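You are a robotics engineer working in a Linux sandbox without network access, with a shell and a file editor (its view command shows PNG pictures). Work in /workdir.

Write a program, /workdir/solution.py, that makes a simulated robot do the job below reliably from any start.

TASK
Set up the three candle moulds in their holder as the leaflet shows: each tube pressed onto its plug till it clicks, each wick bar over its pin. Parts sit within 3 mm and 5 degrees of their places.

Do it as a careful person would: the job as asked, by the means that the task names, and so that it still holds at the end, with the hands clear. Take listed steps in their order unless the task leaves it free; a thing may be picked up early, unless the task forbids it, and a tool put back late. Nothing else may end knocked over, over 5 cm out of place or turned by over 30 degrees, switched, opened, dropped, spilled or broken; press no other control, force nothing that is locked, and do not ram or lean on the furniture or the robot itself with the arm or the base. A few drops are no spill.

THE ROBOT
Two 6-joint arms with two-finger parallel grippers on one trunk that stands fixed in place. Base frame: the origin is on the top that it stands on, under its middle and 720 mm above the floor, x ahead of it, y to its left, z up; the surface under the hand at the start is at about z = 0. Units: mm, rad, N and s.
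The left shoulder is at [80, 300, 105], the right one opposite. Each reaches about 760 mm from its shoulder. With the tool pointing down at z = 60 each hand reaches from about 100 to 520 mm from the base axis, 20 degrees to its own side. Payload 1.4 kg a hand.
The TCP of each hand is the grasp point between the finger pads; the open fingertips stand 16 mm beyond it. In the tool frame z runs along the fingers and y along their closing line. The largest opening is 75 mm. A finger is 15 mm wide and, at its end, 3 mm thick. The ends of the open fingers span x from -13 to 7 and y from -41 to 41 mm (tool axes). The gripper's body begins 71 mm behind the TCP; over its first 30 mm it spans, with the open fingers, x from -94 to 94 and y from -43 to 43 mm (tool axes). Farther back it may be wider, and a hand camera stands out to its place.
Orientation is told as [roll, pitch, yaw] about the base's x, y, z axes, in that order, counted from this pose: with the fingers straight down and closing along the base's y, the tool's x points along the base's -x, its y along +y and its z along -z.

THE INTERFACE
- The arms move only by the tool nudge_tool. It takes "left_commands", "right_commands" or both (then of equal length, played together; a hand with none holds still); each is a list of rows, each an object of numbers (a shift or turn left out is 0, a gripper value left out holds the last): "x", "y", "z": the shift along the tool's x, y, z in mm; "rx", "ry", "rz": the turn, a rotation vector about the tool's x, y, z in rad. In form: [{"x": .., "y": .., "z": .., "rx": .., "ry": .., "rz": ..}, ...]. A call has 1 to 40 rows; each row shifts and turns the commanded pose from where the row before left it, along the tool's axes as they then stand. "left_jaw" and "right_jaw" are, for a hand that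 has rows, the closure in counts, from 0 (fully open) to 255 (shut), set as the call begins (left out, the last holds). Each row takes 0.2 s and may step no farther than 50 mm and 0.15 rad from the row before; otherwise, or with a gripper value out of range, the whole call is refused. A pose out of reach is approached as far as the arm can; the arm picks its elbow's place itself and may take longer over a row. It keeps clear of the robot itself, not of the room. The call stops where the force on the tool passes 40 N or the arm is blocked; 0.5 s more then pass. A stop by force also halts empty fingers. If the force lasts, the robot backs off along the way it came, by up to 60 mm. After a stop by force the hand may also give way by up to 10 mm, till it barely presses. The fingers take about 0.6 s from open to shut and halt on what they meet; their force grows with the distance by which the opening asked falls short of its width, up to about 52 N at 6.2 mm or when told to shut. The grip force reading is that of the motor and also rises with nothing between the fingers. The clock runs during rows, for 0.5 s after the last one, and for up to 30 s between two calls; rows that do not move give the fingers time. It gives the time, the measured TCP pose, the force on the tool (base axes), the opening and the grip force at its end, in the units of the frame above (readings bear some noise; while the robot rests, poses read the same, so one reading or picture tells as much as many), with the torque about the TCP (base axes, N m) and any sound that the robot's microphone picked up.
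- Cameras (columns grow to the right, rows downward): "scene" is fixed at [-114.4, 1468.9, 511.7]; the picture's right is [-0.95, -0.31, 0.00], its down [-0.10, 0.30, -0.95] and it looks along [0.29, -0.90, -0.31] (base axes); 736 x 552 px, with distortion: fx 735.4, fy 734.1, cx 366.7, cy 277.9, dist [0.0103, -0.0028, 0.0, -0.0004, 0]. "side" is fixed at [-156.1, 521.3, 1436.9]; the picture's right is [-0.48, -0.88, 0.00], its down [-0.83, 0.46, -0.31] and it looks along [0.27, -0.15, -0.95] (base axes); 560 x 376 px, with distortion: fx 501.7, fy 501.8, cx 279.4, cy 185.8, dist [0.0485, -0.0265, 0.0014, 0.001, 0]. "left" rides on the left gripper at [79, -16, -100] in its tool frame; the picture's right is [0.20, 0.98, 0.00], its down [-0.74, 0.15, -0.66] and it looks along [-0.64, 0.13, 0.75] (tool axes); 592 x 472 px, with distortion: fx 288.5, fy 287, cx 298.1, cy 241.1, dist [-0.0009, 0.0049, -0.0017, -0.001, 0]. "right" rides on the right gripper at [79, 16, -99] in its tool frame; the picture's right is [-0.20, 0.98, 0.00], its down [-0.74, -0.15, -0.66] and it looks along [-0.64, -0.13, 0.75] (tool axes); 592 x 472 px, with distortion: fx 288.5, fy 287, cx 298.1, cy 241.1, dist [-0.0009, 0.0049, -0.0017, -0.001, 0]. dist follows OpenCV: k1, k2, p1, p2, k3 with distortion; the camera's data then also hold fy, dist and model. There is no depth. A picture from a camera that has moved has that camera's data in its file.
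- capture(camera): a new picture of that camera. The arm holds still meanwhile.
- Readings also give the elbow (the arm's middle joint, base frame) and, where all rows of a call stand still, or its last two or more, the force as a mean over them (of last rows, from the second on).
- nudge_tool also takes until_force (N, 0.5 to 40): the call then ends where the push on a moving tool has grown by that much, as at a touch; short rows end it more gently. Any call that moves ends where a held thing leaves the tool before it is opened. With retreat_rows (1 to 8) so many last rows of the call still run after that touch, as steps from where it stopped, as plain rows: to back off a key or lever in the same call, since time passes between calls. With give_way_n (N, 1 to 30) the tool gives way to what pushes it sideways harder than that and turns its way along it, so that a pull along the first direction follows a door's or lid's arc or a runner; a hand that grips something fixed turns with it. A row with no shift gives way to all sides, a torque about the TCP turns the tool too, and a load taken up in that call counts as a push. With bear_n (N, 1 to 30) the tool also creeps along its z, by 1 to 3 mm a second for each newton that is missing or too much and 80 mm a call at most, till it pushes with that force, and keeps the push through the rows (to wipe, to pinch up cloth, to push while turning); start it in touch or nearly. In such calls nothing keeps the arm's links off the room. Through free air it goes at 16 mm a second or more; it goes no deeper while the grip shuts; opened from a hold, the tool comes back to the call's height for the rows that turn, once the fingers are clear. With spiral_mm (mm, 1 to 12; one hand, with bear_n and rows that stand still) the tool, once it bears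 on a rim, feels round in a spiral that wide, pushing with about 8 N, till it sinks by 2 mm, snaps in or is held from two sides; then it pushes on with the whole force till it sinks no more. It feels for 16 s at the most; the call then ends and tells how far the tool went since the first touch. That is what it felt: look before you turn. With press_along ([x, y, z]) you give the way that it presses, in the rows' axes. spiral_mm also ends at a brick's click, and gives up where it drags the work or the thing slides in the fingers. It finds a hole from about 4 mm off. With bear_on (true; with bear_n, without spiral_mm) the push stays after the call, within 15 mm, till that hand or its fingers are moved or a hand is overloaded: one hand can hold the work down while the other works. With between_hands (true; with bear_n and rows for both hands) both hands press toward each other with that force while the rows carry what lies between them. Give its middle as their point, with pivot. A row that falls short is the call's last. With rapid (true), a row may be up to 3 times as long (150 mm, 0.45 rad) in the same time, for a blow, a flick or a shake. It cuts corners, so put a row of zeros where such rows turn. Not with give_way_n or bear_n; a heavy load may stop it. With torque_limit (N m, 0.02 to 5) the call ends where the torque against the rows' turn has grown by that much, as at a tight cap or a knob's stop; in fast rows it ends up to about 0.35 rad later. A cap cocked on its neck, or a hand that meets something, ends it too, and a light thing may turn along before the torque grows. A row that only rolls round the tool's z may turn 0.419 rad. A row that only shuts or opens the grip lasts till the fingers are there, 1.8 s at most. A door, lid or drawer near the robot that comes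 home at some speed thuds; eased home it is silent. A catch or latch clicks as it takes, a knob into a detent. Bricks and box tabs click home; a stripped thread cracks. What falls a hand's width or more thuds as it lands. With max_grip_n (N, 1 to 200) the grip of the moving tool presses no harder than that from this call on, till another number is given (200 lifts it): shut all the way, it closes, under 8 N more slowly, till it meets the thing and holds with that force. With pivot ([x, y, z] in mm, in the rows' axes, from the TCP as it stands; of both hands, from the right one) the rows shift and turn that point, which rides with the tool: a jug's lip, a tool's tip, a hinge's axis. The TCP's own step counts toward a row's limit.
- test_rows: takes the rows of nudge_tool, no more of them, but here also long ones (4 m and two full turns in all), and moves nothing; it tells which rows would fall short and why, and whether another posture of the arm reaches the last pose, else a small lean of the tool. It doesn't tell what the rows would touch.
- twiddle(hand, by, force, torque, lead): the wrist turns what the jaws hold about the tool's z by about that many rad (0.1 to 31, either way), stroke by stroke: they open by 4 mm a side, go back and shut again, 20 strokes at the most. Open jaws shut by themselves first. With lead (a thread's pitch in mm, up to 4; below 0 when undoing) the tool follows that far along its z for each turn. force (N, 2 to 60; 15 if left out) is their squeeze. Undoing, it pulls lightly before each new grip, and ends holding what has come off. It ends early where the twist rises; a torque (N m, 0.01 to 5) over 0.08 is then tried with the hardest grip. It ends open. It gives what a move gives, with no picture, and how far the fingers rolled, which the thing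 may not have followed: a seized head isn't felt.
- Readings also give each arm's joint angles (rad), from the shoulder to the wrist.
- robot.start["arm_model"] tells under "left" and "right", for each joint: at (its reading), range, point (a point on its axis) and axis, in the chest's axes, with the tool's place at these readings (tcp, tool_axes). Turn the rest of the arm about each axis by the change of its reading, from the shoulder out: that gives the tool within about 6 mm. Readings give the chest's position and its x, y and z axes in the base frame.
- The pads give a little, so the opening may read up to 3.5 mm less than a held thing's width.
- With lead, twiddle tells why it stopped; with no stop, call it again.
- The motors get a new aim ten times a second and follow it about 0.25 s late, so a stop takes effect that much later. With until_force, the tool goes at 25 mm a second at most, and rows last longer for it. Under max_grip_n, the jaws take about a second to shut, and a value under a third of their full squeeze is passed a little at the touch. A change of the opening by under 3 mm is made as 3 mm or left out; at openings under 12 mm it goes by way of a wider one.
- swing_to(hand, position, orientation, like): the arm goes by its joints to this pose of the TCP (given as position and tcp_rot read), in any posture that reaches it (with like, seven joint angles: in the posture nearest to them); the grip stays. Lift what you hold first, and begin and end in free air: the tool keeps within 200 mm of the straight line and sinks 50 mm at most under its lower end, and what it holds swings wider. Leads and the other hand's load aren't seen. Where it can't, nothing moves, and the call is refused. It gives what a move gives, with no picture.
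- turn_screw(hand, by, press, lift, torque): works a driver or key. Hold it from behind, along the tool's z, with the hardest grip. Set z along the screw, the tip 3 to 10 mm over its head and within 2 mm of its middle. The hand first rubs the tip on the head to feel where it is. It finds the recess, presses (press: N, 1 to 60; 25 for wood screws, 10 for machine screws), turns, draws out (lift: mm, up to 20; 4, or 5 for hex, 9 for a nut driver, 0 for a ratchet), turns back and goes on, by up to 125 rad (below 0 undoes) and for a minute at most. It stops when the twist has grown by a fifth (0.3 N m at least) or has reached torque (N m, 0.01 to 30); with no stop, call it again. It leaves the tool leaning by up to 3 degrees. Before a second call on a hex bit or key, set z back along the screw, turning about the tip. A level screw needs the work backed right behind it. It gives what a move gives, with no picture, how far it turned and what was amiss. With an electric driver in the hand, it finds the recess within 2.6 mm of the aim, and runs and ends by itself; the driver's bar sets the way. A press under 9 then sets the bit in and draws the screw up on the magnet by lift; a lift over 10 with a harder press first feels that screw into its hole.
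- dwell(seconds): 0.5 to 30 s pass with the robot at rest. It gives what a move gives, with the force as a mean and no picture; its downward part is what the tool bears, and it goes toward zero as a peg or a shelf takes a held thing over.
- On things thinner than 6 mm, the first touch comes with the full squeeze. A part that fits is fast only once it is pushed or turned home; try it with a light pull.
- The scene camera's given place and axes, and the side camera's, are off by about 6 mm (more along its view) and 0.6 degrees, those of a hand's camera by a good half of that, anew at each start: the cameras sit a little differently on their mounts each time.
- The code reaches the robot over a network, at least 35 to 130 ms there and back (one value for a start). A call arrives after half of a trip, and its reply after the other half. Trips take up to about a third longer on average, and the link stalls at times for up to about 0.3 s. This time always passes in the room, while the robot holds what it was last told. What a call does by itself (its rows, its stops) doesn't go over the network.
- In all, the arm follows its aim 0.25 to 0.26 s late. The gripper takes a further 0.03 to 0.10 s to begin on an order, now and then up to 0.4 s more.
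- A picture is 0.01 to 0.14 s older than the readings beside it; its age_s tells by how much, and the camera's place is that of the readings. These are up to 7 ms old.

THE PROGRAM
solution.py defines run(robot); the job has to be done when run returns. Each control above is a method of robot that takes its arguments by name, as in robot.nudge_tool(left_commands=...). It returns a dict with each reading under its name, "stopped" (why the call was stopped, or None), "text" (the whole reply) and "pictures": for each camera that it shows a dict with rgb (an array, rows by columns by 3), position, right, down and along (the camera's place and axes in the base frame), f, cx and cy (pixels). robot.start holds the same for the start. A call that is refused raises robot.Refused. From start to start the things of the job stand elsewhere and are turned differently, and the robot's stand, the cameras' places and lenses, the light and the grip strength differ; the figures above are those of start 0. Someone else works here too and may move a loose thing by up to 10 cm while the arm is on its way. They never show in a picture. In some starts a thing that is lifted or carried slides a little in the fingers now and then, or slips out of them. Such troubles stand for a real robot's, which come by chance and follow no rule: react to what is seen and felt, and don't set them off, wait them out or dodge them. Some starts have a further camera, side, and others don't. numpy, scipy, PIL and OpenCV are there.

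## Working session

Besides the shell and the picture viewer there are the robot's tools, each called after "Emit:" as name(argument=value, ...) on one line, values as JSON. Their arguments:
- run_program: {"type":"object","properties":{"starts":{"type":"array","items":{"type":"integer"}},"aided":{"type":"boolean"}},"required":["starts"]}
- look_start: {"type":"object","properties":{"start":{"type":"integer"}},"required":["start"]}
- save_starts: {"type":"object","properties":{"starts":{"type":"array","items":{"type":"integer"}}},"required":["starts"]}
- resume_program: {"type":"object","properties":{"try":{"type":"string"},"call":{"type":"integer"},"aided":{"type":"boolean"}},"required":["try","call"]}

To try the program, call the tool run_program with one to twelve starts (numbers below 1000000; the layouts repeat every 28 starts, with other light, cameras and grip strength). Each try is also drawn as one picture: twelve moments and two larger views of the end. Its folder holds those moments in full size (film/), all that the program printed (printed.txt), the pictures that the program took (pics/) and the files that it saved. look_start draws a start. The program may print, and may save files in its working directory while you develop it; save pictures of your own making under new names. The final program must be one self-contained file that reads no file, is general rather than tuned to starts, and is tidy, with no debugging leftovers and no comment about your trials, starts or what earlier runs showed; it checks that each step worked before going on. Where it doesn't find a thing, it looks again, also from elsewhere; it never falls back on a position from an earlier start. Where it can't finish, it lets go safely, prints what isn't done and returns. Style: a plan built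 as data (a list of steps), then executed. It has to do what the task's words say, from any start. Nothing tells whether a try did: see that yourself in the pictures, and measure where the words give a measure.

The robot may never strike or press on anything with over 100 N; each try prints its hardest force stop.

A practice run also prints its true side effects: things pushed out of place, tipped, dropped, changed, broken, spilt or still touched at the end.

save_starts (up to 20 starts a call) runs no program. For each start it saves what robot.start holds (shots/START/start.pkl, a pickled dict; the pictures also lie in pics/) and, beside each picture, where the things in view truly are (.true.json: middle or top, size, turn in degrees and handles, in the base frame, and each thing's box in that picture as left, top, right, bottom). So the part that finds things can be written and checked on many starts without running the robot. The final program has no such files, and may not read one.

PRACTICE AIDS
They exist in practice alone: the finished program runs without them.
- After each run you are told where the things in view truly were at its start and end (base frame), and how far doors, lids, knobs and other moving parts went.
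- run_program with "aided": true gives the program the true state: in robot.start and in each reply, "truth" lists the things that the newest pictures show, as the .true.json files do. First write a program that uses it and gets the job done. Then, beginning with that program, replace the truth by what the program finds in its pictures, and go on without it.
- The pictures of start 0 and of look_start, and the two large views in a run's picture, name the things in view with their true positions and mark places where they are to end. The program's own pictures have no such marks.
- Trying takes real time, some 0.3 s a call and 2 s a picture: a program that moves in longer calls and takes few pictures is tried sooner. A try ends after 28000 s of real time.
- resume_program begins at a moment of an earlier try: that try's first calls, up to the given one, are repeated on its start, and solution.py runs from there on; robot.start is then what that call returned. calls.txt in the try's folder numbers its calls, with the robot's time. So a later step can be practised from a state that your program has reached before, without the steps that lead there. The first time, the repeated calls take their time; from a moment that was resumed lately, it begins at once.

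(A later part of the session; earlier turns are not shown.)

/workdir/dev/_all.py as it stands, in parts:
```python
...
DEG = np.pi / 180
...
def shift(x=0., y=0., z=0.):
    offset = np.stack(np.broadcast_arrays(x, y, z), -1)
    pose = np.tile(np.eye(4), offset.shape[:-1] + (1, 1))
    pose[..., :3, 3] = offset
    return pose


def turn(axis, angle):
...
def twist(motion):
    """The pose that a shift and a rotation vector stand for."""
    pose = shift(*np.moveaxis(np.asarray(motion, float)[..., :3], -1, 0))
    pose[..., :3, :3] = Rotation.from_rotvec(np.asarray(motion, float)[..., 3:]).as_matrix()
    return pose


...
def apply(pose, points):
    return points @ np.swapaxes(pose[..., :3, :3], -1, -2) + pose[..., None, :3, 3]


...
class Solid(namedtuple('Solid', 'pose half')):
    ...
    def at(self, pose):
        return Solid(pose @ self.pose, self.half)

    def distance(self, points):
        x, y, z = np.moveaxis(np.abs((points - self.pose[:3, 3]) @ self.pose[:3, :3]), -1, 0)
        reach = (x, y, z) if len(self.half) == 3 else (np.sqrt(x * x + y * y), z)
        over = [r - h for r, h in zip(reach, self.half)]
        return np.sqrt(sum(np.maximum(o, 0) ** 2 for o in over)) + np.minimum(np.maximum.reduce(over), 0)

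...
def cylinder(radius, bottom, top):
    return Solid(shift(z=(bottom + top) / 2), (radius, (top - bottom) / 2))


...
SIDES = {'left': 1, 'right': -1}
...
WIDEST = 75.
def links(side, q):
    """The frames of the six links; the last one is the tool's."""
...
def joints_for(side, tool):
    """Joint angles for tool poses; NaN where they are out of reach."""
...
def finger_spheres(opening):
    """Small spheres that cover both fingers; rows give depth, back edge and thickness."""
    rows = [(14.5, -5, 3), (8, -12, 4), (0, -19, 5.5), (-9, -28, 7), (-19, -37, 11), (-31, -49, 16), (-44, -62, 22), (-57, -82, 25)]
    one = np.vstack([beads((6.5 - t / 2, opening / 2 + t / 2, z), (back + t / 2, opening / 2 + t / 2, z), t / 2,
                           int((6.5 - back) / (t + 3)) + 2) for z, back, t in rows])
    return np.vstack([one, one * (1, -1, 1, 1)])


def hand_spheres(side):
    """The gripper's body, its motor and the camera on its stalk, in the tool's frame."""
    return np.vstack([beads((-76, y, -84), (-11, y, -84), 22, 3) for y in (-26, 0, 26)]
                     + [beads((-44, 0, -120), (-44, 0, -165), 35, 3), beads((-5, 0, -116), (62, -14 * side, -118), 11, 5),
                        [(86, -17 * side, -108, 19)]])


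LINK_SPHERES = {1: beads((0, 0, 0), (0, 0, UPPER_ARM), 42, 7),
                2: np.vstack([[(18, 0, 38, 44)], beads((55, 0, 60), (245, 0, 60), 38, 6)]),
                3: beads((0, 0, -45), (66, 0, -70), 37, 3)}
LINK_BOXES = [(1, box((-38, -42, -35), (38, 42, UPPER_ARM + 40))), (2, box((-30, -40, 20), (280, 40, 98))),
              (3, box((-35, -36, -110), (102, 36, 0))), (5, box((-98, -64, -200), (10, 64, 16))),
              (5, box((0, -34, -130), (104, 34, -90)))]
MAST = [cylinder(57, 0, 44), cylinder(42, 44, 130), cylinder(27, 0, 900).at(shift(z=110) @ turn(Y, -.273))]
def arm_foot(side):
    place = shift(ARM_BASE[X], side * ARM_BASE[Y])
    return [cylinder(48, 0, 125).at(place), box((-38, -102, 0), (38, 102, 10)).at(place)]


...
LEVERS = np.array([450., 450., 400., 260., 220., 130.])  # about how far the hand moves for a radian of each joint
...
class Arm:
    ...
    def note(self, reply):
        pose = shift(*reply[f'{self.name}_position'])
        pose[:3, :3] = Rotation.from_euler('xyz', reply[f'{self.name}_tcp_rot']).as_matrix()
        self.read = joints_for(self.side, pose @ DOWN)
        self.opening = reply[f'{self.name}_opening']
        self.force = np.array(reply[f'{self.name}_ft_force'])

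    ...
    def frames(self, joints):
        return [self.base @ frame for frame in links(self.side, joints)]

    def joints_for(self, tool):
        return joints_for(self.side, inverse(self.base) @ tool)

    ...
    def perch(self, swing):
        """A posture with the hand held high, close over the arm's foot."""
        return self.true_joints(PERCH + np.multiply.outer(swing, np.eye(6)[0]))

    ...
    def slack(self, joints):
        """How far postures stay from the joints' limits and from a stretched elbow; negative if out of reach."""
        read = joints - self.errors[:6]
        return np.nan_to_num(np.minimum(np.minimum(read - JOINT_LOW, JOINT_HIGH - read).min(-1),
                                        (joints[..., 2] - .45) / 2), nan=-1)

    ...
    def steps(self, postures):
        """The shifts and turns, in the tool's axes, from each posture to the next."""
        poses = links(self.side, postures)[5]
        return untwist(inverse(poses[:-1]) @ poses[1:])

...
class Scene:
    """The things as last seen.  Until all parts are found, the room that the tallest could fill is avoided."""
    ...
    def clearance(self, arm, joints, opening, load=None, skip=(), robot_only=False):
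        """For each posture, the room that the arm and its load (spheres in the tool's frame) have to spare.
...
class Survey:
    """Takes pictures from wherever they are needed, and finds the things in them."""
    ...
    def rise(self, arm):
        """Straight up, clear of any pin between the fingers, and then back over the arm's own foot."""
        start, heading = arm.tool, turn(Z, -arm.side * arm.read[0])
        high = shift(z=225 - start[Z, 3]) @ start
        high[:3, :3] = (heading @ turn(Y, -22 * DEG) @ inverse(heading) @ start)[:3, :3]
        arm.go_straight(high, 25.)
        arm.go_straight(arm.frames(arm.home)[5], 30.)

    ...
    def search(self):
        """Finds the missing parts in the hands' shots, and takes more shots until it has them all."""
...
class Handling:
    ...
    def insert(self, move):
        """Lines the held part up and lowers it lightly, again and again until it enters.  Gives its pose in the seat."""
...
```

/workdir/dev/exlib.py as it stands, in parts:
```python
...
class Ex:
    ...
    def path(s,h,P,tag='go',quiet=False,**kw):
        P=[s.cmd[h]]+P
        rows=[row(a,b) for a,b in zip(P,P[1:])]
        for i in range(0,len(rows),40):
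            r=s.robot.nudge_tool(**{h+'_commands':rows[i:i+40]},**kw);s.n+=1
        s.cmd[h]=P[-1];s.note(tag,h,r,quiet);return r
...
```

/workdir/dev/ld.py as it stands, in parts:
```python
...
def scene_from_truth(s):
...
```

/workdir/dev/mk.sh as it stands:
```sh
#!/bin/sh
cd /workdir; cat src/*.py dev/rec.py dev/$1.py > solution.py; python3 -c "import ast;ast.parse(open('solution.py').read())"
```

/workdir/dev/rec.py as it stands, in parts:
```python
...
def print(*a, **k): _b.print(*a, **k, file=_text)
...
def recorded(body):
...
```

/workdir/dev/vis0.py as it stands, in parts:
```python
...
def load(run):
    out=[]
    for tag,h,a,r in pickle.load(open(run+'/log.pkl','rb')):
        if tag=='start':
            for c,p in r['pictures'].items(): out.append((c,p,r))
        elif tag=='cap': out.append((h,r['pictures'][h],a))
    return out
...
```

```bash
cd /workdir && cat > /tmp/a.py <<'E'
import sys,re;sys.path.insert(0,'dev')
from ld import *
scene=scene_from_truth(26)
def parts(arm,q):
    fr=links(arm.side,q[None]);out=[]
    for nm,f,sp in [('l1',fr[1],LINK_SPHERES[1]),('l2',fr[2],LINK_SPHERES[2]),('l3',fr[3],LINK_SPHERES[3]),('hand',fr[5],hand_spheres(arm.side)),('fing',fr[5],finger_spheres(45))]:
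        c=apply(f[0],sp[:,:3])
        out.append((nm,[round(float((s.distance(c)-sp[:,3]).min())) for s in MAST+arm_foot(arm.side)[:1]]))
    return out
for run in sorted(glob.glob('runs/01[4-9]*')):
    if not os.path.exists(run+'/log.pkl'): continue
    log=pickle.load(open(run+'/log.pkl','rb'))
    for i,(n,k,r) in enumerate(log):
        m=re.search(r'(left|right) hand out of reach.*',r.get('text',''))
        if m:
            print(run,i,m[0][50:200])
            arm=[a for a in scene.arms if a.name==m[1]][0];arm.note(r);print('  ',arm.read/DEG,parts(arm,arm.read))
            if 'start26' in run:
                pose=links(arm.side,arm.read)[5]@twist([-20,2.7,-14.7,-.01,-.01,.02]);print(parts(arm,joints_for(arm.side,pose)))
E
python3 /tmp/a.py
```

```text
runs/016_start7 384 rm can: row 10 (row 10: the arm would meet the robot's body; short by 3.0 mm and 0.0 rad)
   [ 98.12 -18.47 134.71  50.94 108.67  62.63] [('l1', [195, 202, 217, -62]), ('l2', [228, 152, 81, 179]), ('l3', [166, 80, 7, 159]), ('hand', [78, 16, 30, 111]), ('fing', [11, 8, 25, 116])]
runs/018_start17 391 arm can: row 1 (row 1: the arm would meet the robot's body; short by 3.0 mm and 0.017 rad)
   [  6.95 -29.02 133.85  47.18  78.15 -19.45] [('l1', [216, 222, 238, -62]), ('l2', [365, 315, 243, 186]), ('l3', [353, 318, 321, 167]), ('hand', [284, 281, 297, 35]), ('fing', [286, 282, 299, 132])]
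runs/018_start17 393 arm can: row 1 (row 1: the arm would meet the robot's body; short by 32.0 mm and 0.122 rad)
   [  7.05 -27.08 136.87  52.16  79.02 -19.35] [('l1', [216, 222, 238, -62]), ('l2', [358, 311, 244, 174]), ('l3', [340, 309, 317, 150]), ('hand', [274, 268, 285, 12]), ('fing', [265, 267, 283, 105])]
runs/019_start25 328 rm can: row 1 (row 1: the arm can't take that pose from this posture; short by 0.0 mm and 0.087 rad)
   [ 50.87  41.2   62.75  21.31  56.89 -25.81] [('l1', [198, 180, 193, -62]), ('l2', [299, 240, 213, 229]), ('l3', [355, 324, 339, 424]), ('hand', [314, 321, 337, 426]), ('fing', [342, 335, 353, 493])]
runs/019_start26 230 arm can: row 1 (row 1: the arm would meet the robot's body; short by 24.0 mm and 0.035 rad)
   [126.81  22.9  104.15  25.66 134.21  52.7 ] [('l1', [197, 181, 139, -62]), ('l2', [188, 125, 25, 223]), ('l3', [160, 109, 68, 301]), ('hand', [77, 68, 70, 310]), ('fing', [62, 68, 80, 328])]
[('l1', [197, 184, 147, -62]), ('l2', [209, 142, 23, 225]), ('l3', [180, 123, 62, 307]), ('hand', [94, 72, 66, 316]), ('fing', [77, 70, 76, 330])]
```

```bash
cd /workdir && cat dev/x4.py; cat > dev/x5.py <<'E'
def body(robot):
    scene=Scene(robot);sv=Survey(scene)
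    for a in scene.arms: sv.rise(a)
    rnd=np.random.default_rng(0);out=[]
    for arm in scene.arms:
        lo=np.array([-60,-60,30,-10,20,-112])*DEG;hi=np.array([165,70,170,80,160,112])*DEG
        q=rnd.uniform(lo,hi,(60000,6));q[:,3]=np.pi-q[:,1]-q[:,2]-q[:,3]
        q=q[(arm.slack(q)>2*DEG)&(arm.frames(q)[5][:,Z,3]>5)]
        room=scene.clearance(arm,q,WIDEST,robot_only=True)
        q=q[(room>-40)&(room<0)]
        n=0
        for goal in q:
            for _ in range(30):
                near=goal+rnd.normal(size=6)*70/LEVERS
                if arm.slack(near)>2*DEG and scene.clearance(arm,near[None],WIDEST,robot_only=True)[0]>45 and scene.clearance(arm,np.linspace(arm.aim,near,20),WIDEST,robot_only=True).min()>30: break
            else: continue
            way=np.vstack([np.linspace(arm.aim,near,11),np.linspace(near,goal,31)[1:]])
            rows=[dict(zip(('x','y','z','rx','ry','rz'),s)) for s in arm.steps(way).tolist()]
            try: r=robot.robot.test_rows(**{arm.name+'_commands':rows})
            except robot.Refused as e: print('refused',e);continue
            out.append((arm.name,way,r['text']));n+=1
            if n>=330: break
    _pickle.dump(out,open('body.pkl','wb'))
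    for o in out[:5]: _b.print(o[2][:400])
run=recorded(body)
E
dev/mk.sh x5
```

```text
def body(robot):
    arm = Arm(robot, 'left')
    def show(t, r): _b.print(t, r['clock'], r['left_position'], r['left_tcp_rot'], np.array(r['left_joint angles'])/DEG, r['left_ft_force'], r['left_opening'], r['stopped'], [l for l in r['text'].split('\n') if not l.startswith(('left_','right_','chest','clock'))])
    show('start', robot.start)
    zero = [dict(x=0,y=0,z=0,rx=0,ry=0,rz=0)]
    _b.print(robot.test_rows(left_commands=zero)['text'][:400])
    r = robot.nudge_tool(left_commands=zero*5, left_jaw=56); show('open', r)
    r = robot.nudge_tool(left_commands=zero*5); show('still', r)
    for _ in range(2):
        r = robot.swing_to(hand='left', position=r['left_position'], orientation=r['left_tcp_rot'], like=r['left_joint angles']); show('swing', r)
    arm.note(r)
    given = robot.log[-1][1]; pose = shift(*given['position']); pose[:3,:3] = Rotation.from_euler('xyz', given['orientation']).as_matrix()
    arm.aim = joints_for(1, pose @ DOWN)
    arm.go_straight(arm.tool @ shift(z=-55)); _b.print((arm.aim-arm.read)/DEG)
    arm.go_straight(shift(z=150) @ arm.tool); _b.print((arm.aim-arm.read)/DEG)
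    arm.follow([np.linspace(arm.joints, arm.perch(0.), 20)]); _b.print((arm.aim-arm.read)/DEG)
    r = robot.log[-1][2]; show('perch', r)
    r = robot.swing_to(hand='left', position=r['left_position'], orientation=r['left_tcp_rot'], like=r['left_joint angles']); show('swing', r)
run = recorded(body)
```

Emit:
run_program(starts=[26])

```text
start 26: the program ran to its end; ended at 105 s after 664 calls; force stops 0; side effects: none; picture: runs/021_start26/film.png
truly, at the start (base frame, mm): slim mould plug middle [461.0, 103.0, 84.0], turned 131.0 degrees; short wick bar middle [487.0, -8.0, 9.0], turned -29.0 degrees; middle mould plug middle [686.0, 6.0, 69.0], turned 138.0 degrees; middle wick bar middle [458.0, -119.0, 9.0], turned 169.0 degrees; stout mould plug middle [255.0, -160.0, 54.0], turned 148.0 degrees; long wick bar middle [149.0, -163.0, 9.0], turned 122.0 degrees; slim mould tube middle [94.0, 120.0, 18.0], turned -10.0 degrees; middle mould tube middle [-110.0, 84.0, 23.0], turned -120.0 degrees; stout mould tube middle [136.0, 45.0, 27.0], turned 180.0 degrees; leaflet middle [589.0, -309.0, 133.0], turned -177.0 degrees
truly, at the end (base frame, mm): slim mould plug middle [461.0, 103.0, 84.0], turned 131.0 degrees; short wick bar middle [487.0, -8.0, 9.0], turned -29.0 degrees; middle mould plug middle [686.0, 6.0, 69.0], turned 138.0 degrees; middle wick bar middle [458.0, -119.0, 9.0], turned 169.0 degrees; stout mould plug middle [255.0, -160.0, 54.0], turned 148.0 degrees; long wick bar middle [149.0, -163.0, 9.0], turned 122.0 degrees; slim mould tube middle [94.0, 120.0, 18.0], turned -10.0 degrees; middle mould tube middle [-110.0, 84.0, 23.0], turned -120.0 degrees; stout mould tube middle [136.0, 45.0, 27.0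], turned 180.0 degrees; leaflet middle [589.0, -309.0, 133.0], turned -177.0 degrees
every row is in reach
left hand would fall short: row 37, 38, 39 (row 37: the arm would meet the robot's body; short by 3.0 mm and 0.035 rad; no clear posture reaches the last pose from here; it does with the tool turned by [0.192, 0.175, 0.052] rad about the base axes)
left hand would fall short: row 34, 35, 36, 37, 38, 39, 40 (row 34: the arm would meet the robot's body; short by 5.0 mm and 0.035 rad; no clear posture reaches the last pose from here; it does with the tool turned by [0.122, 0.297, -0.419] rad about the base axes)
left hand would fall short: row 33, 34, 35, 36, 37, 38, 39, 40 (row 33: the arm would meet the robot's body; short by 8.0 mm and 0.035 rad; no clear posture reaches the last pose from here)
left hand would fall short: row 33, 34, 35, 36, 37, 38, 39, 40 (row 33: the arm would meet the robot's body; short by 4.0 mm and 0.087 rad; no clear posture reaches the last pose from here; it does with the tool turned by [0.017, -0.157, -0.209] rad about the base axes)
cpu 62
```

```bash
cd /workdir && cat > /tmp/a.py <<'E'
import sys,re;sys.path.insert(0,'dev')
from ld import *
scene=scene_from_truth(26)
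D=pickle.load(open('runs/021_start26/body.pkl','rb'))
import collections
def table(side,q):
    fr=links(side,q[None]);out={}
    for nm,f,sp in [('l1',fr[1],LINK_SPHERES[1]),('l2',fr[2],LINK_SPHERES[2]),('l3',fr[3],LINK_SPHERES[3]),('hand',fr[5],hand_spheres(side)),('fing',fr[5],finger_spheres(75))]:
        c=apply(f[0],sp[:,:3])
        sol=dict(zip(['m0','m1','m2','foot','plate','ofoot','oplate'],MAST+arm_foot(side)+arm_foot(-side)))
        if nm=='l1': del sol['foot'],sol['plate']
        if nm in('hand','fing'): sol['upper']=LINK_BOXES[0][1].at(fr[1][0])
        for k,s in sol.items():
            d=s.distance(c)-sp[:,3];out[nm,k]=(float(d.min()),c[d.argmin()])
    return out
G=collections.defaultdict(list);why=collections.Counter()
for name,way,text in D:
    m=re.search(r'\(row (\d+): ([^;]*)',text)
    why[m[2] if m else text]+=1
    if m and 'body' in m[2]:
        q=way[int(m[1])];t=table(SIDES[name],q);k=min(t,key=lambda k:t[k][0]);G[k].append((round(t[k][0]),t[k][1],q,int(m[1])))
print(why)
for k,v in sorted(G.items()):
    a=np.array([x[0] for x in v]);print(k,len(v),np.percentile(a,[0,10,50,90,100]))
    for x in sorted(v,key=lambda x:-x[0])[:3]: print('      ',x[0],x[1],x[2]/DEG,x[3])
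E
python3 /tmp/a.py
```

```text
Counter({'every row is in reach': 448, "the arm would meet the robot's body": 207, 'the arm would meet the other arm': 4, "the arm can't take that pose from this posture": 1})
('fing', 'm0') 13 [-10.   -9.   -4.    2.4  22. ]
       22 [ 49.34 -50.54  63.2 ] [ 81.31 -57.83 165.76   8.33  80.3  -21.79] 34
       3 [53.74  8.9  48.84] [ 74.41  10.03 111.8   47.04  58.02  35.83] 34
       0 [49.84 -1.34 45.63] [ 81.69  -9.05 129.7   43.23  54.76 -54.01] 37
('fing', 'm1') 10 [-19.  -18.1 -13.   -8.    1. ]
       1 [44.03 -0.68 54.63] [ 59.03 -10.49 167.13 -31.84  46.58 111.38] 37
       -9 [ 33.08 -12.25  72.49] [  79.4   -34.83  158.54    2.58   50.   -104.11] 37
       -12 [31.28 -4.82 85.94] [ 62.71  -4.87 133.97  33.47  48.64 100.24] 27
('fing', 'm2') 38 [-37.  -27.  -16.   -6.4  -2. ]
       -2 [-43.34  37.23 264.28] [132.9  -26.69 134.69  36.32 155.54 -53.91] 35
       -2 [-120.38  -19.34  475.19] [153.97   3.08  43.8   77.7  137.59 -30.96] 39
       -2 [-85.9  -33.92 354.16] [106.01 -15.5   91.7   72.79  36.02 103.72] 36
('fing', 'oplate') 4 [-1.  -0.7  3.  15.1 19. ]
       19 [  83.99 -189.11   28.28] [ 66.03  42.    98.75 -10.33  25.31  -8.67] 33
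       6 [  94.86 -210.06   17.61] [ 76.18  24.97 121.89 -23.64  44.87 -26.7 ] 23
       0 [ 34.82 192.5    6.1 ] [ 80.5   42.11 125.21 -53.7   63.18  23.69] 29
('fing', 'plate') 6 [ 7.   7.5 10.5 17.5 19. ]
       19 [ 83.84 180.31  21.25] [ 38.16 -25.28 149.98  52.52  58.93  27.78] 30
       16 [ 91.2  429.4   18.15] [-43.33 -17.94 163.22  31.6  151.84 -53.86] 34
       12 [ 85.19 179.08  25.8 ] [ 96.79 -21.3  158.87  31.29 121.66 -94.81] 37
('fing', 'upper') 21 [-8. -8. -3.  9. 14.]
       14 [  74.38 -197.03   85.79] [ 50.81 -14.14 145.8   58.4   52.36  37.81] 38
       11 [101.52 223.41 112.19] [ 55.05 -32.88 139.09  72.48  66.87 -92.46] 31
       9 [ 79.59 236.12 148.92] [101.91 -40.45 135.76  81.94 105.99 -96.58] 36
('hand', 'foot') 3 [-9.  -7.6 -2.   2.8  4. ]
       4 [104.27 355.52  55.03] [-42.11 -35.99 158.02  25.32 124.6    4.09] 38
       -2 [ 122.43 -283.24   62.75] [ 16.52 -58.32 158.75  38.23 137.46  20.3 ] 34
       -9 [ 115.99 -284.48   59.94] [-49.31 -39.47 165.5   23.08  34.05  -4.12] 40
('hand', 'm0') 1 [-8. -8. -8. -8. -8.]
       -8 [ 55.16 -40.39  24.17] [ 88.68  12.91 130.69 -26.51 109.79   7.79] 33
('hand', 'm1') 6 [-19. -18. -10.   6.  17.]
       17 [ 31.59 -68.87 143.78] [ 73.31  31.72 126.17 -48.34  47.19  95.95] 33
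       -5 [54.55 22.02 80.5 ] [ 98.78  -0.14 167.92 -55.09 140.33 -52.07] 34
       -7 [53.87 -6.99 62.16] [ 91.74  12.81 110.23  56.16 157.2   77.02] 36
('hand', 'm2') 18 [-44.  -39.6 -25.  -12.5   0. ]
       0 [-38.22 -15.52 406.39] [113.85 -13.44  77.1   61.13  39.25 -99.2 ] 39
       -9 [-55.29 -35.06 381.84] [120.65 -21.08  99.85  48.98 130.96 -48.32] 35
       -14 [-76.61  23.59 406.38] [101.66  -0.04  66.58  63.64 119.87  78.1 ] 39
('hand', 'oplate') 2 [-8.  -5.8  3.  11.8 14. ]
       14 [110.36 196.38  40.94] [ 71.99  39.86  92.17   4.08 103.37  61.47] 37
       -8 [  62.27 -203.99   20.91] [ 80.72  52.02  64.69  67.19 120.43  98.8 ] 32
('hand', 'plate') 5 [-14.  -10.8  25.   31.   33. ]
       33 [  58.61 -174.1    56.04] [103.3  -30.66 152.63  25.97 159.35  28.2 ] 28
       28 [ 102.52 -407.87   56.28] [-54.49 -22.49 146.23  53.48  38.13 -73.36] 30
       25 [ 86.24 186.7   52.65] [ 55.62 -27.64 150.87  43.94 132.23  49.65] 34
('hand', 'upper') 75 [-22.  -15.2  -4.   11.6  24. ]
       24 [ 119.87 -227.79   50.55] [ 27.56 -26.2  157.58  15.27  35.47 -15.88] 31
       24 [  54.17 -428.4    99.56] [-60.39 -40.46 164.19  33.18 147.09  91.24] 34
       21 [116.42 375.91  91.2 ] [-35.58 -57.95 159.9   29.52  67.26 -36.37] 32
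('l2', 'm2') 3 [-19.  -18.4 -16.  -14.4 -14. ]
       -14 [ -1.64  -3.37 302.78] [101.49   9.85 108.23  11.27 126.11 -97.46] 38
       -16 [ -8.75   2.6  321.33] [102.8   17.14  98.64  43.81 144.35  -4.3 ] 40
       -19 [-24.5    0.74 367.69] [105.77  16.65  86.93  46.22 144.51   2.93] 40
('l3', 'm0') 1 [-4. -4. -4. -4. -4.]
       -4 [76.95 -2.48 70.07] [ 86.74  36.23 139.6  -75.68 102.69  97.9 ] 37
('l3', 'm1') 1 [-1. -1. -1. -1. -1.]
       -1 [ 77.02 -12.45  82.37] [ 86.88  34.   136.02 -66.32 130.94  93.07] 30
```

```bash
cd /workdir && cat > dev/x5.py <<'E'
def body(robot):
    scene=Scene(robot);sv=Survey(scene)
    for a in scene.arms: sv.rise(a)
    rnd=np.random.default_rng(0);out=[]
    for arm in scene.arms:
        lo=np.array([112,-20,40,-10,40,-112])*DEG;hi=np.array([165,60,140,80,140,112])*DEG
        q=rnd.uniform(lo,hi,(60000,6));q[:,3]=np.pi-q[:,1]-q[:,2]-q[:,3]
        q=q[(arm.slack(q)>2*DEG)&(arm.frames(q)[5][:,Z,3]>15)&(arm.frames(q)[5][:,Z,3]<260)]
        room=scene.clearance(arm,q,WIDEST,robot_only=True)
        q=q[(room>-30)&(room<15)]
        n=0
        via=arm.perch(170*DEG)
        for goal in q:
            near=goal.copy();near[0]=170*DEG
            way=np.vstack([np.linspace(arm.aim,via,7),np.linspace(via,near,5)[1:],np.linspace(near,goal,31)[1:]])
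            rows=[dict(zip(('x','y','z','rx','ry','rz'),s)) for s in arm.steps(way).tolist()]
            try: r=robot.robot.test_rows(**{arm.name+'_commands':rows})
            except robot.Refused as e: print('refused',e);continue
            out.append((arm.name,way,r['text']));n+=1
            if n>=200: break
    _pickle.dump(out,open('body.pkl','wb'))
    for o in out[:5]: _b.print(o[2][:200])
run=recorded(body)
E
dev/mk.sh x5
```

```text
(no output)
```

Emit:
run_program(starts=[26])

```text
start 26: the program ran to its end; ended at 30 s after 404 calls; force stops 0; side effects: none; picture: runs/022_start26/film.png
truly, at the start (base frame, mm): slim mould plug middle [461.0, 103.0, 84.0], turned 131.0 degrees; short wick bar middle [487.0, -8.0, 9.0], turned -29.0 degrees; middle mould plug middle [686.0, 6.0, 69.0], turned 138.0 degrees; middle wick bar middle [458.0, -119.0, 9.0], turned 169.0 degrees; stout mould plug middle [255.0, -160.0, 54.0], turned 148.0 degrees; long wick bar middle [149.0, -163.0, 9.0], turned 122.0 degrees; slim mould tube middle [94.0, 120.0, 18.0], turned -10.0 degrees; middle mould tube middle [-110.0, 84.0, 23.0], turned -120.0 degrees; stout mould tube middle [136.0, 45.0, 27.0], turned 180.0 degrees; leaflet middle [589.0, -309.0, 133.0], turned -177.0 degrees
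truly, at the end (base frame, mm): slim mould plug middle [461.0, 103.0, 84.0], turned 131.0 degrees; short wick bar middle [487.0, -8.0, 9.0], turned -29.0 degrees; middle mould plug middle [686.0, 6.0, 69.0], turned 138.0 degrees; middle wick bar middle [458.0, -119.0, 9.0], turned 169.0 degrees; stout mould plug middle [255.0, -160.0, 54.0], turned 148.0 degrees; long wick bar middle [149.0, -163.0, 9.0], turned 122.0 degrees; slim mould tube middle [94.0, 120.0, 18.0], turned -10.0 degrees; middle mould tube middle [-110.0, 84.0, 23.0], turned -120.0 degrees; stout mould tube middle [136.0, 45.0, 27.0], turned 180.0 degrees; leaflet middle [589.0, -309.0, 133.0], turned -177.0 degrees
every row is in reach
left hand would fall short: row 37, 38, 39, 40 (row 37: the arm would meet the robot's body; short by 9.0 mm and 0.017 rad; no clear posture reaches the last pose from here; it does with the tool turn
every row is in reach
left hand would fall short: row 36, 37, 38, 39, 40 (row 36: the arm would meet the robot's body; short by 9.0 mm and 0.017 rad; no clear posture reaches the last pose from here; it does with the tool 
left hand would fall short: row 39, 40 (row 39: the arm would meet the robot's body; short by 9.0 mm and 0.017 rad; no clear posture reaches the last pose from here; it does with the tool turned by [-
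cpu 2
```

```bash
cd /workdir && sed -i 's/021_start26/022_start26/' /tmp/a.py && sed -i 's/\[:3\]: print/[:12]: print/' /tmp/a.py && python3 /tmp/a.py
```

```text
Counter({"the arm would meet the robot's body": 258, 'every row is in reach': 142})
('fing', 'm0') 3 [-2.  -1.4  1.   1.8  2. ]
       2 [-48.69  40.79  56.97] [118.23   7.72 137.79 -16.5  100.36   4.93] 39
       1 [-47.15 -29.17  46.38] [128.06  12.29 109.47  53.58 118.56 -39.48] 40
       -2 [-48.37  28.4   43.14] [139.02  -2.82 135.53  24.87 125.68 -77.35] 37
('fing', 'm1') 4 [-12.   -9.6   0.    4.7   5. ]
       5 [-43.04  41.26 111.29] [124.32  28.87  98.38  49.84 134.03 -96.76] 40
       4 [-40.81 -34.72 112.88] [126.68  23.14  99.44  52.46 130.65   6.02] 39
       -4 [-43.24 -16.17 128.55] [128.42 -15.62 135.97  15.97 112.39  -2.79] 40
       -12 [-31.84   2.95  70.48] [128.87 -15.76 139.65  27.96 107.85 -48.1 ] 40
('fing', 'm2') 19 [-8.  -5.4  5.  13.  18. ]
       18 [-87.17  31.53 241.97] [ 129.47   22.42   73.59   76.84  127.34 -111.29] 38
       13 [-82.08  31.78 247.58] [133.33 -12.21 108.81  51.93 104.4   37.32] 36
       13 [-67.55 -24.98 179.31] [127.38  29.29  81.33  75.35 136.27  91.12] 36
       13 [-103.05   10.95  289.1 ] [133.36 -10.81 108.72  21.93 113.94  -9.1 ] 40
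       11 [-111.38   12.92  326.1 ] [136.32  12.49  64.2   80.83 121.07  21.62] 36
       10 [-76.26   2.54 199.8 ] [126.11 -18.17 129.16  21.51  91.29 -35.38] 38
       7 [-71.68  24.8  220.03] [131.86 -19.2  126.01  34.48 107.38  18.3 ] 37
       5 [-71.39  -8.75 202.73] [130.97 -13.51 135.33   7.56 116.28 -50.47] 37
       5 [-88.4   -0.93 259.71] [128.96  10.55  78.8   78.36 105.54  35.69] 40
       5 [-88.86 -26.31 296.  ] [133.78   5.5   76.82  75.47 111.01   6.  ] 39
       4 [-59.15  35.94 230.08] [124.68 -15.86 112.11  64.    91.68  -1.96] 38
       4 [-80.89 -21.99 258.07] [134.72   1.9   92.39  67.18 114.57  -8.43] 37
('hand', 'm0') 2 [-14.  -10.2   5.   20.2  24. ]
       24 [-85.36  57.31   3.19] [123.81  41.73 132.34 -68.47 138.58 104.12] 39
       -14 [-44.21  43.12  23.67] [126.65  25.6  135.85 -48.   103.33 -65.07] 34
('hand', 'm1') 2 [-16.  -14.8 -10.   -5.2  -4. ]
       -4 [-22.32 -52.25 123.27] [123.3    9.62 110.12  43.57  76.72 -46.63] 40
       -16 [-42.44 -16.12 123.05] [133.15  19.06 133.19 -10.44 123.47 -95.3 ] 40
('hand', 'm2') 27 [-14.   -8.    0.   11.2  19. ]
       19 [-134.32   -7.86  340.72] [133.61  21.14  54.98  85.16 121.35  85.9 ] 35
       17 [-98.53  -4.8  229.42] [130.23  23.5   71.38  54.64 109.36 -31.45] 37
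       13 [-102.56   25.72  267.53] [136.09 -12.72 127.28  -3.53 131.99  64.26] 39
       10 [-130.9    -5.77  360.37] [132.11   1.11  80.73  58.53 107.63  39.48] 37
       10 [-29.79  55.9  187.83] [124.51  24.11 110.6  -16.36 139.74 -86.42] 36
       9 [-109.27    3.11  296.28] [ 143.22   -0.58  111.07   39.61  119.12 -106.74] 35
       4 [-111.14  -10.17  326.54] [143.55  20.62  77.21  83.02 125.27 -73.48] 38
       3 [-86.61 -11.78 243.88] [138.22  14.51 101.95  36.42 126.18 -79.02] 38
       1 [-101.45  -18.07  309.57] [139.9    5.22 107.84   5.58 127.86 -98.1 ] 40
       1 [-73.51   0.26 197.91] [ 139.29   -1.99  131.83   26.72  112.65 -110.92] 37
       1 [-80.08 -17.48 234.72] [133.27  20.65  76.62  76.47  85.76 -73.97] 38
       0 [-87.88  -6.29 256.2 ] [ 129.91  -17.56  111.15   49.16   55.92 -104.85] 31
('hand', 'upper') 2 [-6.  -5.3 -2.5  0.3  1. ]
       1 [ -13.09 -281.61  147.85] [170.    -4.32 134.2   60.07  80.88 -13.95] 10
       -6 [  7.52 278.9  161.16] [170.   -17.69 132.8   71.35  50.16 -36.59] 10
('l2', 'm2') 174 [-6.   1.  18.5 32.  38. ]
       38 [-138.33   56.46  286.21] [129.16  58.67  46.17  17.29  60.39 103.12] 34
       37 [-132.28  -63.67  288.07] [129.13  50.93  74.77  -9.54  49.63 108.06] 38
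       36 [-114.13  -84.24  270.19] [128.91  58.42  56.47  19.73  56.24  25.58] 35
       36 [-114.52  -82.58  267.46] [128.75  59.23  54.83  -9.77  42.94  42.28] 36
       36 [-113.26  -84.65  271.84] [128.82  57.78  58.59   3.9   82.91 -65.58] 36
       36 [-134.68  -62.17  295.97] [129.3   54.82  54.16  40.58  67.4   13.79] 35
       35 [-135.32  -58.87  292.01] [129.01  58.04  43.97  40.57  74.63 -94.94] 34
       35 [-133.39  -61.99  297.46] [129.09  57.08  43.43  23.27  64.41  54.46] 35
       35 [-112.88  -83.37  270.08] [128.59  58.62  55.02   5.04 100.89  53.08] 38
       34 [-133.22   61.39  296.97] [129.    55.36  51.19  14.23  42.02 -59.06] 38
       34 [-133.84   58.51  293.21] [128.75  57.11  46.94  47.98 120.08  74.63] 36
       34 [-132.12   63.11  297.45] [129.04  52.97  60.27  30.25  53.67  47.71] 34
('l3', 'm2') 25 [-10.  -6.   0.   8.  10.]
       10 [-143.43   33.53  378.59] [127.36  -0.67 103.34  13.08  94.1   37.62] 39
       10 [-129.86  -10.97  301.55] [123.3    5.03 117.84 -17.07  49.71  63.27] 40
       8 [-158.79   34.91  444.86] [129.53  -2.91  89.42  45.98  97.51  -9.43] 39
       8 [-131.32  -35.35  345.83] [125.86  -2.39 111.07  12.35  42.55 -28.83] 37
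       7 [-148.28   38.15  419.3 ] [128.5   -6.27 104.29  19.27  69.03  -2.83] 40
       6 [-119.75   32.53  307.59] [123.9    3.51 108.06  14.88 108.08  59.95] 38
       6 [-140.02   30.29  375.69] [126.56  -4.34 116.22  -5.15  64.24  65.2 ] 38
       6 [-81.19 -24.52 158.67] [117.14  15.97 133.33 -32.67  42.57 -38.59] 40
       4 [-147.5   -44.18  447.19] [129.05  -1.    77.8   78.58  74.4   -9.26] 40
       4 [-149.5   -25.1   410.73] [127.31  -4.12  97.88  40.42  59.72 -36.85] 38
       1 [-114.53   17.29  285.26] [121.69  -2.18 130.85  -8.97  84.83 105.18] 38
       1 [-97.81  45.73 285.56] [121.83  -4.3  139.29 -31.6   60.28  87.73] 39
```

```bash
cd /workdir && cat > /tmp/b.py <<'E'
import sys,re;sys.path.insert(0,'dev')
from ld import *
from scipy.optimize import least_squares as ls
D=pickle.load(open('runs/021_start26/body.pkl','rb'))+pickle.load(open('runs/022_start26/body.pkl','rb'))
Q=[];
for name,way,text in D:
    m=re.search(r'\(row (\d+): ([^;]*)',text)
    if m and 'body' in m[2] and int(m[1])>11:
        q=(way[int(m[1])]+way[int(m[1])-1])/2;side=SIDES[name];fr=links(side,q)
        sp=np.vstack([np.c_[apply(f,s[:,:3]),s[:,3],np.full(len(s),i),s[:,:3]] for i,(f,s) in enumerate([(fr[1],LINK_SPHERES[1]),(fr[2],LINK_SPHERES[2]),(fr[3],LINK_SPHERES[3]),(fr[5],hand_spheres(side)),(fr[5],finger_spheres(75))])])
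        d=(MAST[2].distance(sp[:,:3])-sp[:,3]).min()
        o=min((s.distance(sp[:,:3])-sp[:,3]).min() for s in MAST[:2])
        if d<40 and d<o-10 and sp[:,2].min()>20: Q.append(sp)
Q=np.array(Q);print(Q.shape)
def dist(x):
    m=cylinder(x[0],0,900).at(shift(x[1],0,110)@turn(Y,x[2]))
    d=m.distance(Q[...,:3])-Q[...,3];return d
r=ls(lambda x:dist(x).min(1),[27,0,-.273],loss='soft_l1',f_scale=3);print(r.x)
d=dist(r.x);k=d.argmin(1);g=Q[np.arange(len(Q)),k]
for i in range(5):
    s=g[:,4]==i
    if s.any(): print(i,s.sum(),np.percentile(d.min(1)[s],[0,10,50,90,100]))
s=g[:,4]==1
for x in sorted(set(g[s,5])): 
    t=s&(g[:,5]==x);print(x,t.sum(),np.percentile(d.min(1)[t],[0,10,50,90,100]),np.percentile(g[t,2],[0,50,100]))
s=g[:,4]>=3
for z in range(100,500,50):
    t=s&(g[:,2]>=z)&(g[:,2]<z+50)
    if t.any(): print(z,t.sum(),np.percentile(d.min(1)[t],[0,10,50,90,100]))
E
python3 /tmp/b.py
```

```text
(256, 105, 8)
[21.92 -4.81 -0.36]
1 129 [-15.34  -8.76   6.1   21.02  30.03]
2 31 [-18.4  -16.25  -5.     7.51  49.54]
3 40 [-15.22 -13.35  -7.38   1.22  13.57]
4 56 [-7.46 -5.81 -1.46  6.76 42.41]
55.0 12 [20.79 22.3  25.57 27.88 30.03] [272.47 298.57 306.22]
93.0 10 [-9.16 -7.51  4.41 22.11 23.78] [270.59 308.09 332.7 ]
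131.0 22 [-15.34 -13.5   -9.14  -2.52   8.76] [233.29 323.14 367.94]
169.0 31 [-2.76  1.52  7.71 13.85 17.38] [249.92 349.15 399.71]
207.0 35 [ 1.38  3.53  7.64 12.57 14.87] [250.46 373.13 440.57]
245.0 19 [-9.33 -6.79 -0.7   4.08  7.61] [182.77 336.93 466.84]
100 1 [-3.61 -3.61 -3.61 -3.61 -3.61]
150 16 [-11.75  -9.76  -3.25   6.54  13.57]
200 22 [-15.22 -10.65  -2.35   2.94   8.43]
250 21 [-15.11 -12.03  -5.79   0.13   8.04]
300 10 [-13.34 -13.09  -7.31   3.77   6.87]
350 8 [-10.95  -6.36  -2.     4.91   9.23]
400 6 [-4.18 -3.9   0.2   3.5   3.51]
450 8 [-6.8  -4.32  0.25  4.69  5.75]
```

```bash
cd /workdir && cat dev/f5.py; cat dev/cases.py; cat dev/p1.py; ls cases; sed -n 100,175p runs/019_start25/dbg.txt | cut -c1-200
```

```text
from ld import *
from multiprocessing import Pool
def one(c):
    s,t,o=case_shot(c);t0=time.process_time()
    f=s.best_fit(t,c['pose'],IN_HAND,o,c['frame']);alt=[]
    if f.support<.85:
        for d in range(5,41,5):
            g=s.fit(t,shift(z=-d)@c['pose'],IN_HAND,o,c['frame'],(5,3,2));alt.append((g.merit,g.support,(g.pose-c['pose'])[2,3]))
        g=s.best_fit(t,c['pose'],SLID,o,c['frame']);w=(g.merit,g.support,(g.pose-c['pose'])[2,3])
        return (f.merit,f.support,(f.pose-c['pose'])[2,3]),max(alt),w,time.process_time()-t0
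if __name__=='__main__':
    cs=[c for c in load_cases(*sys.argv[1:]) if c['held'] and c['spread'][0]<4]
    with Pool(2) as p: rs=p.map(one,cs,4)
    print(len(cs),sum(r is not None for r in rs))
    for c,r in zip(cs,rs):
        if r and (r[1][0]>r[0][0]-1 and abs(r[1][2]-r[0][2])>3 or r[0][1]<.7): print(c['run'],c['call'],c['name'],*[np.round(x,2) for x in r])
"""cases.py RUN...  replays runs and stores every see/see_held case in cases/RUN.pkl"""
import sys,glob,pickle,types,io,contextlib,numpy as np,cv2,os
from ld import Replay,End
from multiprocessing import Pool
def one(run):
    d=sorted(glob.glob(f'/workdir/runs/{run}*'))[0];m=types.ModuleType('old');exec(open(d+'/solution.py').read(),m.__dict__)
    r=Replay(run);rec=m.Recorder(r);out=[];bf=m.Shot.best_fit
    def best_fit(s,thing,pose,spread,others,frame=None,*a,**k):
        f=bf(s,thing,pose,spread,others,frame,*a,**k)
        if frame is None: return f
        out.append(dict(run=run,call=r.i,png=cv2.imencode('.png',s.rgb)[1],shot={k:getattr(s,k) for k in ('pose','focal','centre','distortion','tool','opening')},free=cv2.imencode('.png',s.free)[1],side=s.arm.side,
            name=thing.name,stack=type(thing).__name__=='Stack',held=s.arm.held is thing,pose=pose.copy(),spread=np.array(spread),others=[tuple(o) for o in others],frame=frame,old=tuple(f[:3])))
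        return f
    m.Shot.best_fit=best_fit
    with contextlib.redirect_stdout(io.StringIO()):
        try: m.body(rec)
        except End: pass
    pickle.dump(out,open(f'/workdir/cases/{run}.pkl','wb'));return run,len(out),r.i,len(r.log)
if __name__=='__main__':
    os.makedirs('/workdir/cases',exist_ok=True)
    with Pool(2) as p:
        for x in p.imap_unordered(one,sys.argv[1:]): print(x,flush=True)
from ld import *
from multiprocessing import Pool
def tilt(m): return np.arcsin(-m.hold[2,0])/DEG
def desc(m): return f"{m.arm.name[0]}w{m.width:.0f}t{tilt(m):.0f}"+('*' if not np.allclose(m.source.askew,np.eye(4)) else '')
def one(s):
    scene=scene_from_truth(s);pl=Planner(scene);line=[];T=time.time();n=0
    for p in scene.parts:
        with scene.foreseeing(p): later=pl.effort(p)
        if later>14 and pl.effort(p)<later-4:
            try: m=pl.next_move(p,pl.open_stops(p));line.append(f'ASIDE {p.name} {later:.0f} c{pl.debug[0]} {desc(m)}');p.pose=m.stop.pose;n+=1
            except Trouble: line.append('ASIDE FAIL '+p.name)
    for p in scene.parts:
        out=[];cost=None;at=p.pose[:2,3].round()
        for _ in range(4):
            try: m=pl.next_move(p,[pl.seat(p)])
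            except Trouble:
                out.append('FAIL-'+('seat' if pl.effort(p)<np.inf else 'source'));p.pose=pl.seat(p).pose;cost=999;break
            cost=cost or pl.debug[0];n+=1
            out.append(desc(m))
            p.pose=m.stop.pose
            if m.stop.is_seat: break
        if cost>45 or len(out)>2 or '*' in out[0] or (isinstance(p,Tube) and tilt(m)>40): line.append(f'{p.name}{at} c{cost} '+'>'.join(out))
    return f'{s} ({time.time()-T:.0f}s, {n}) '+' | '.join(line)
if __name__=='__main__':
    with Pool(2) as pool:
        for r in pool.imap(one,[int(a) for a in sys.argv[1:]] or LAYOUTS): print(r,flush=True)
016_start10.pkl
016_start3.pkl
016_start36.pkl
016_start6.pkl
016_start7.pkl
018_start12.pkl
018_start22.pkl
019_start1.pkl
019_start13.pkl
019_start17.pkl
019_start25.pkl
    see middle plug 0.86 25.2 [-0.1  -0.21  0.71  0.17  0.02 -0.03]
    hover [-1.88  0.5  12.42]
258    tap [0 0] [-0.51 -0.04  4.13] entry 10.0 [-0.2  0.6  1. ]
259    press 4 [-0.82  0.96  0.13 -0.08  0.42 -0.06] [-2.6  0.   3.6] 
260    press 8 [-0.93  0.51 -0.55 -0.05  0.47 -0.12] [ 0.9 -0.4  8. ] 
261    press 12 [-1.44  0.34 -1.53 -0.03  0.52 -0.29] [-0.4 -0.2 11.6] 
262    press 16 [-1.82  0.87 -2.47  0.06  0.67 -0.23] [-1.9  0.6 13.7] 
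263    press 20 [-2.87  0.45 -4.24  0.14  1.02 -0.39] [-1.7  0.4 17.1] snap
264    press 24 [-4.04  0.92 -5.5   0.29  1.39 -0.41] [-1.8  0.7 19.9] snap
    see middle plug 0.94 25.6 [0.17 0.74 0.63 0.02 0.16 0.05]
    see middle tube 0.96 19.1 [-0.15 -0.44  0.22 -0.15 -0.05 -0.  ]
  check middle tube [-0.42 -0.2   0.22 -0.14  0.07 -0.  ]
    inspect slim tube [('slim tube', 0.98)] [ 0.45 -0.41]
271 move slim tube left w 36.0 hold [-3.24  0.    7.35] 54 from [302.43 238.6   18.  ] to [ 220. -140.   65.] False (36, 13)
    see slim tube 1.0 13.7 [-0.83  0.09  0.78  0.04  0.01  0.09]
    see slim tube 1.0 15.5 [ 0.52 -0.09  0.25  0.05  0.01 -0.13]
    opening 34.6 grip 52.7
    held slim tube 1.0 8.6 [ 1.23 -0.06  0.29 -0.13  0.1   0.19]
    held slim tube 0.98 8.2 [ 1.02 -0.04  0.34  0.09 -2.22 -0.11]
    inspect slim tube [('slim tube', 0.96)] [-0.06  0.27]
297 move slim tube left w 36.0 hold [-2.46  0.   28.15] 38 from [ 219.89 -140.33   65.  ] to [468.04 212.82  92.  ] True (24, 24)
    see slim tube 0.95 7.1 [ 1.73  0.45  2.39  0.03  0.09 -0.  ]
    see slim tube 0.96 8.0 [-1.74 -0.77  0.87 -0.13 -0.04 -0.  ]
    opening 34.6 grip 52.7
    held slim tube 0.54 2.1 [ 1.51  0.01 -0.08 -0.1   0.69  0.07]
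    held slim tube 0.59 3.2 [ 0.54 -0.05  0.44  0.11 -1.09 -0.08]
    held slim tube 0.67 3.4 [ 4.21 -0.01  4.89 -0.28  2.88  0.23]
    see slim plug 0.73 2.3 [-0.2   2.41 -1.53 -0.1   0.05 -0.  ]
    hover [ 8.78 -1.86 30.64]
316    tap [0 0] [23.69 -0.54 30.14] entry 10.0 [-1.5 -0.1 12.7]
    held slim tube 0.73 2.4 [-6.23 -0.18 -5.25 -0.22 12.    0.23]
    see slim plug 0 -inf [-0.  0.  0.  0. -0. -0.]
318 Trouble in the step "press the slim tube onto its plug": the slim plug is not seen where it should be
    held slim tube 0.74 5.2 [ 0.59  0.06  0.88  0.02  0.21 -0.03]
    held slim tube 0.75 5.7 [ 0.52  0.03  0.81  0.    0.04 -0.  ]
329 Trouble in the step "press the slim tube onto its plug": the left arm was stopped: out of reach
    inspect slim tube [('slim tube', 0.93)] [ 1.64 10.64]
332 move slim tube left w 36.0 hold [-2.88  0.   27.78] 46 from [ 400.41 -197.36   65.  ] to [468.04 212.82  92.  ] True (30, 30)
    see slim tube 0.92 11.3 [-3.75 -1.53  0.05  0.11  0.14  0.  ]
    see slim tube 1.0 14.7 [-0.1  -0.03  0.3   0.03  0.1  -0.  ]
    opening 35.0 grip 52.8
    held slim tube 1.0 10.7 [-0.76 -0.01  0.21  0.22  5.05 -0.25]
    held slim tube 1.0 11.4 [-0.14  0.02  0.06  0.03  0.17 -0.03]
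    held slim tube 0.98 7.1 [-0.38 -0.06 -1.16  0.19  9.23 -0.26]
    see slim plug 0.61 3.1 [-0.86  2.39 -0.81  0.1  -0.08 -0.  ]
    hover [37.6  -3.11 -2.75]
355    tap [0 0] [43.33 -9.82 -2.99] entry 10.0 [1.4 0.1 0.9]
356    press 3 [ 50.61 -11.41  -5.94 -11.03 -14.09  -5.69] [-2.4  1.2 11.5] 
357    press 7 [ 50.56 -12.28  -7.   -11.2  -14.13  -5.85] [-3.9  0.8 13.6] 
358    press 10 [ 50.66 -12.91  -8.1  -11.23 -13.93  -6.27] [-5.4 -0.3 15.9] 
359    press 13 [ 49.78 -13.48  -9.93 -11.13 -13.8   -6.61] [-6.5  0.  18.3] 
360    press 17 [ 49.53 -13.87 -11.59 -10.8  -13.85  -7.03] [-4.8  1.5 21. ] 
361    press 20 [ 47.85 -13.84 -17.48 -10.73 -13.15  -7.17] [-5.   1.6 23.4] 
   [call 364 stopped: stopped in row 3 (left hand): the force on the tool passed its limit at 40 N (the readings are from ]
365 Trouble in the step "press the slim tube onto its plug": the left arm was stopped: stopped in row 3 (left hand): the force on the tool passed its limit at 40 N (the readings are from after the sto
    see slim tube 0.3 -4.5 [-2.18 -3.41 -0.89  3.14  4.15  0.  ]
371 Trouble in the step "press the slim tube onto its plug": the slim tube is not seen where it should be
    on base slim tube 0.37 -2.2 [-7.05 -1.99 -1.81  6.24 -6.17  0.  ]
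371 Trouble in the step "press the slim tube onto its plug": the slim tube cannot be gripped on its plug
371 Trouble in the step "press the slim tube onto its plug": the slim tube cannot be gripped on its plug
371 Trouble in the step "press the slim tube onto its plug": the slim tube cannot be gripped on its plug
371 Trouble in the step "press the slim tube onto its plug": the slim tube cannot be gripped on its plug
Not done: press the slim tube onto its plug; lay the long bar over its pin; lay the middle bar over its pin; lay the short bar over its pin; check the stout mould; check the middle mould; check the sl
```

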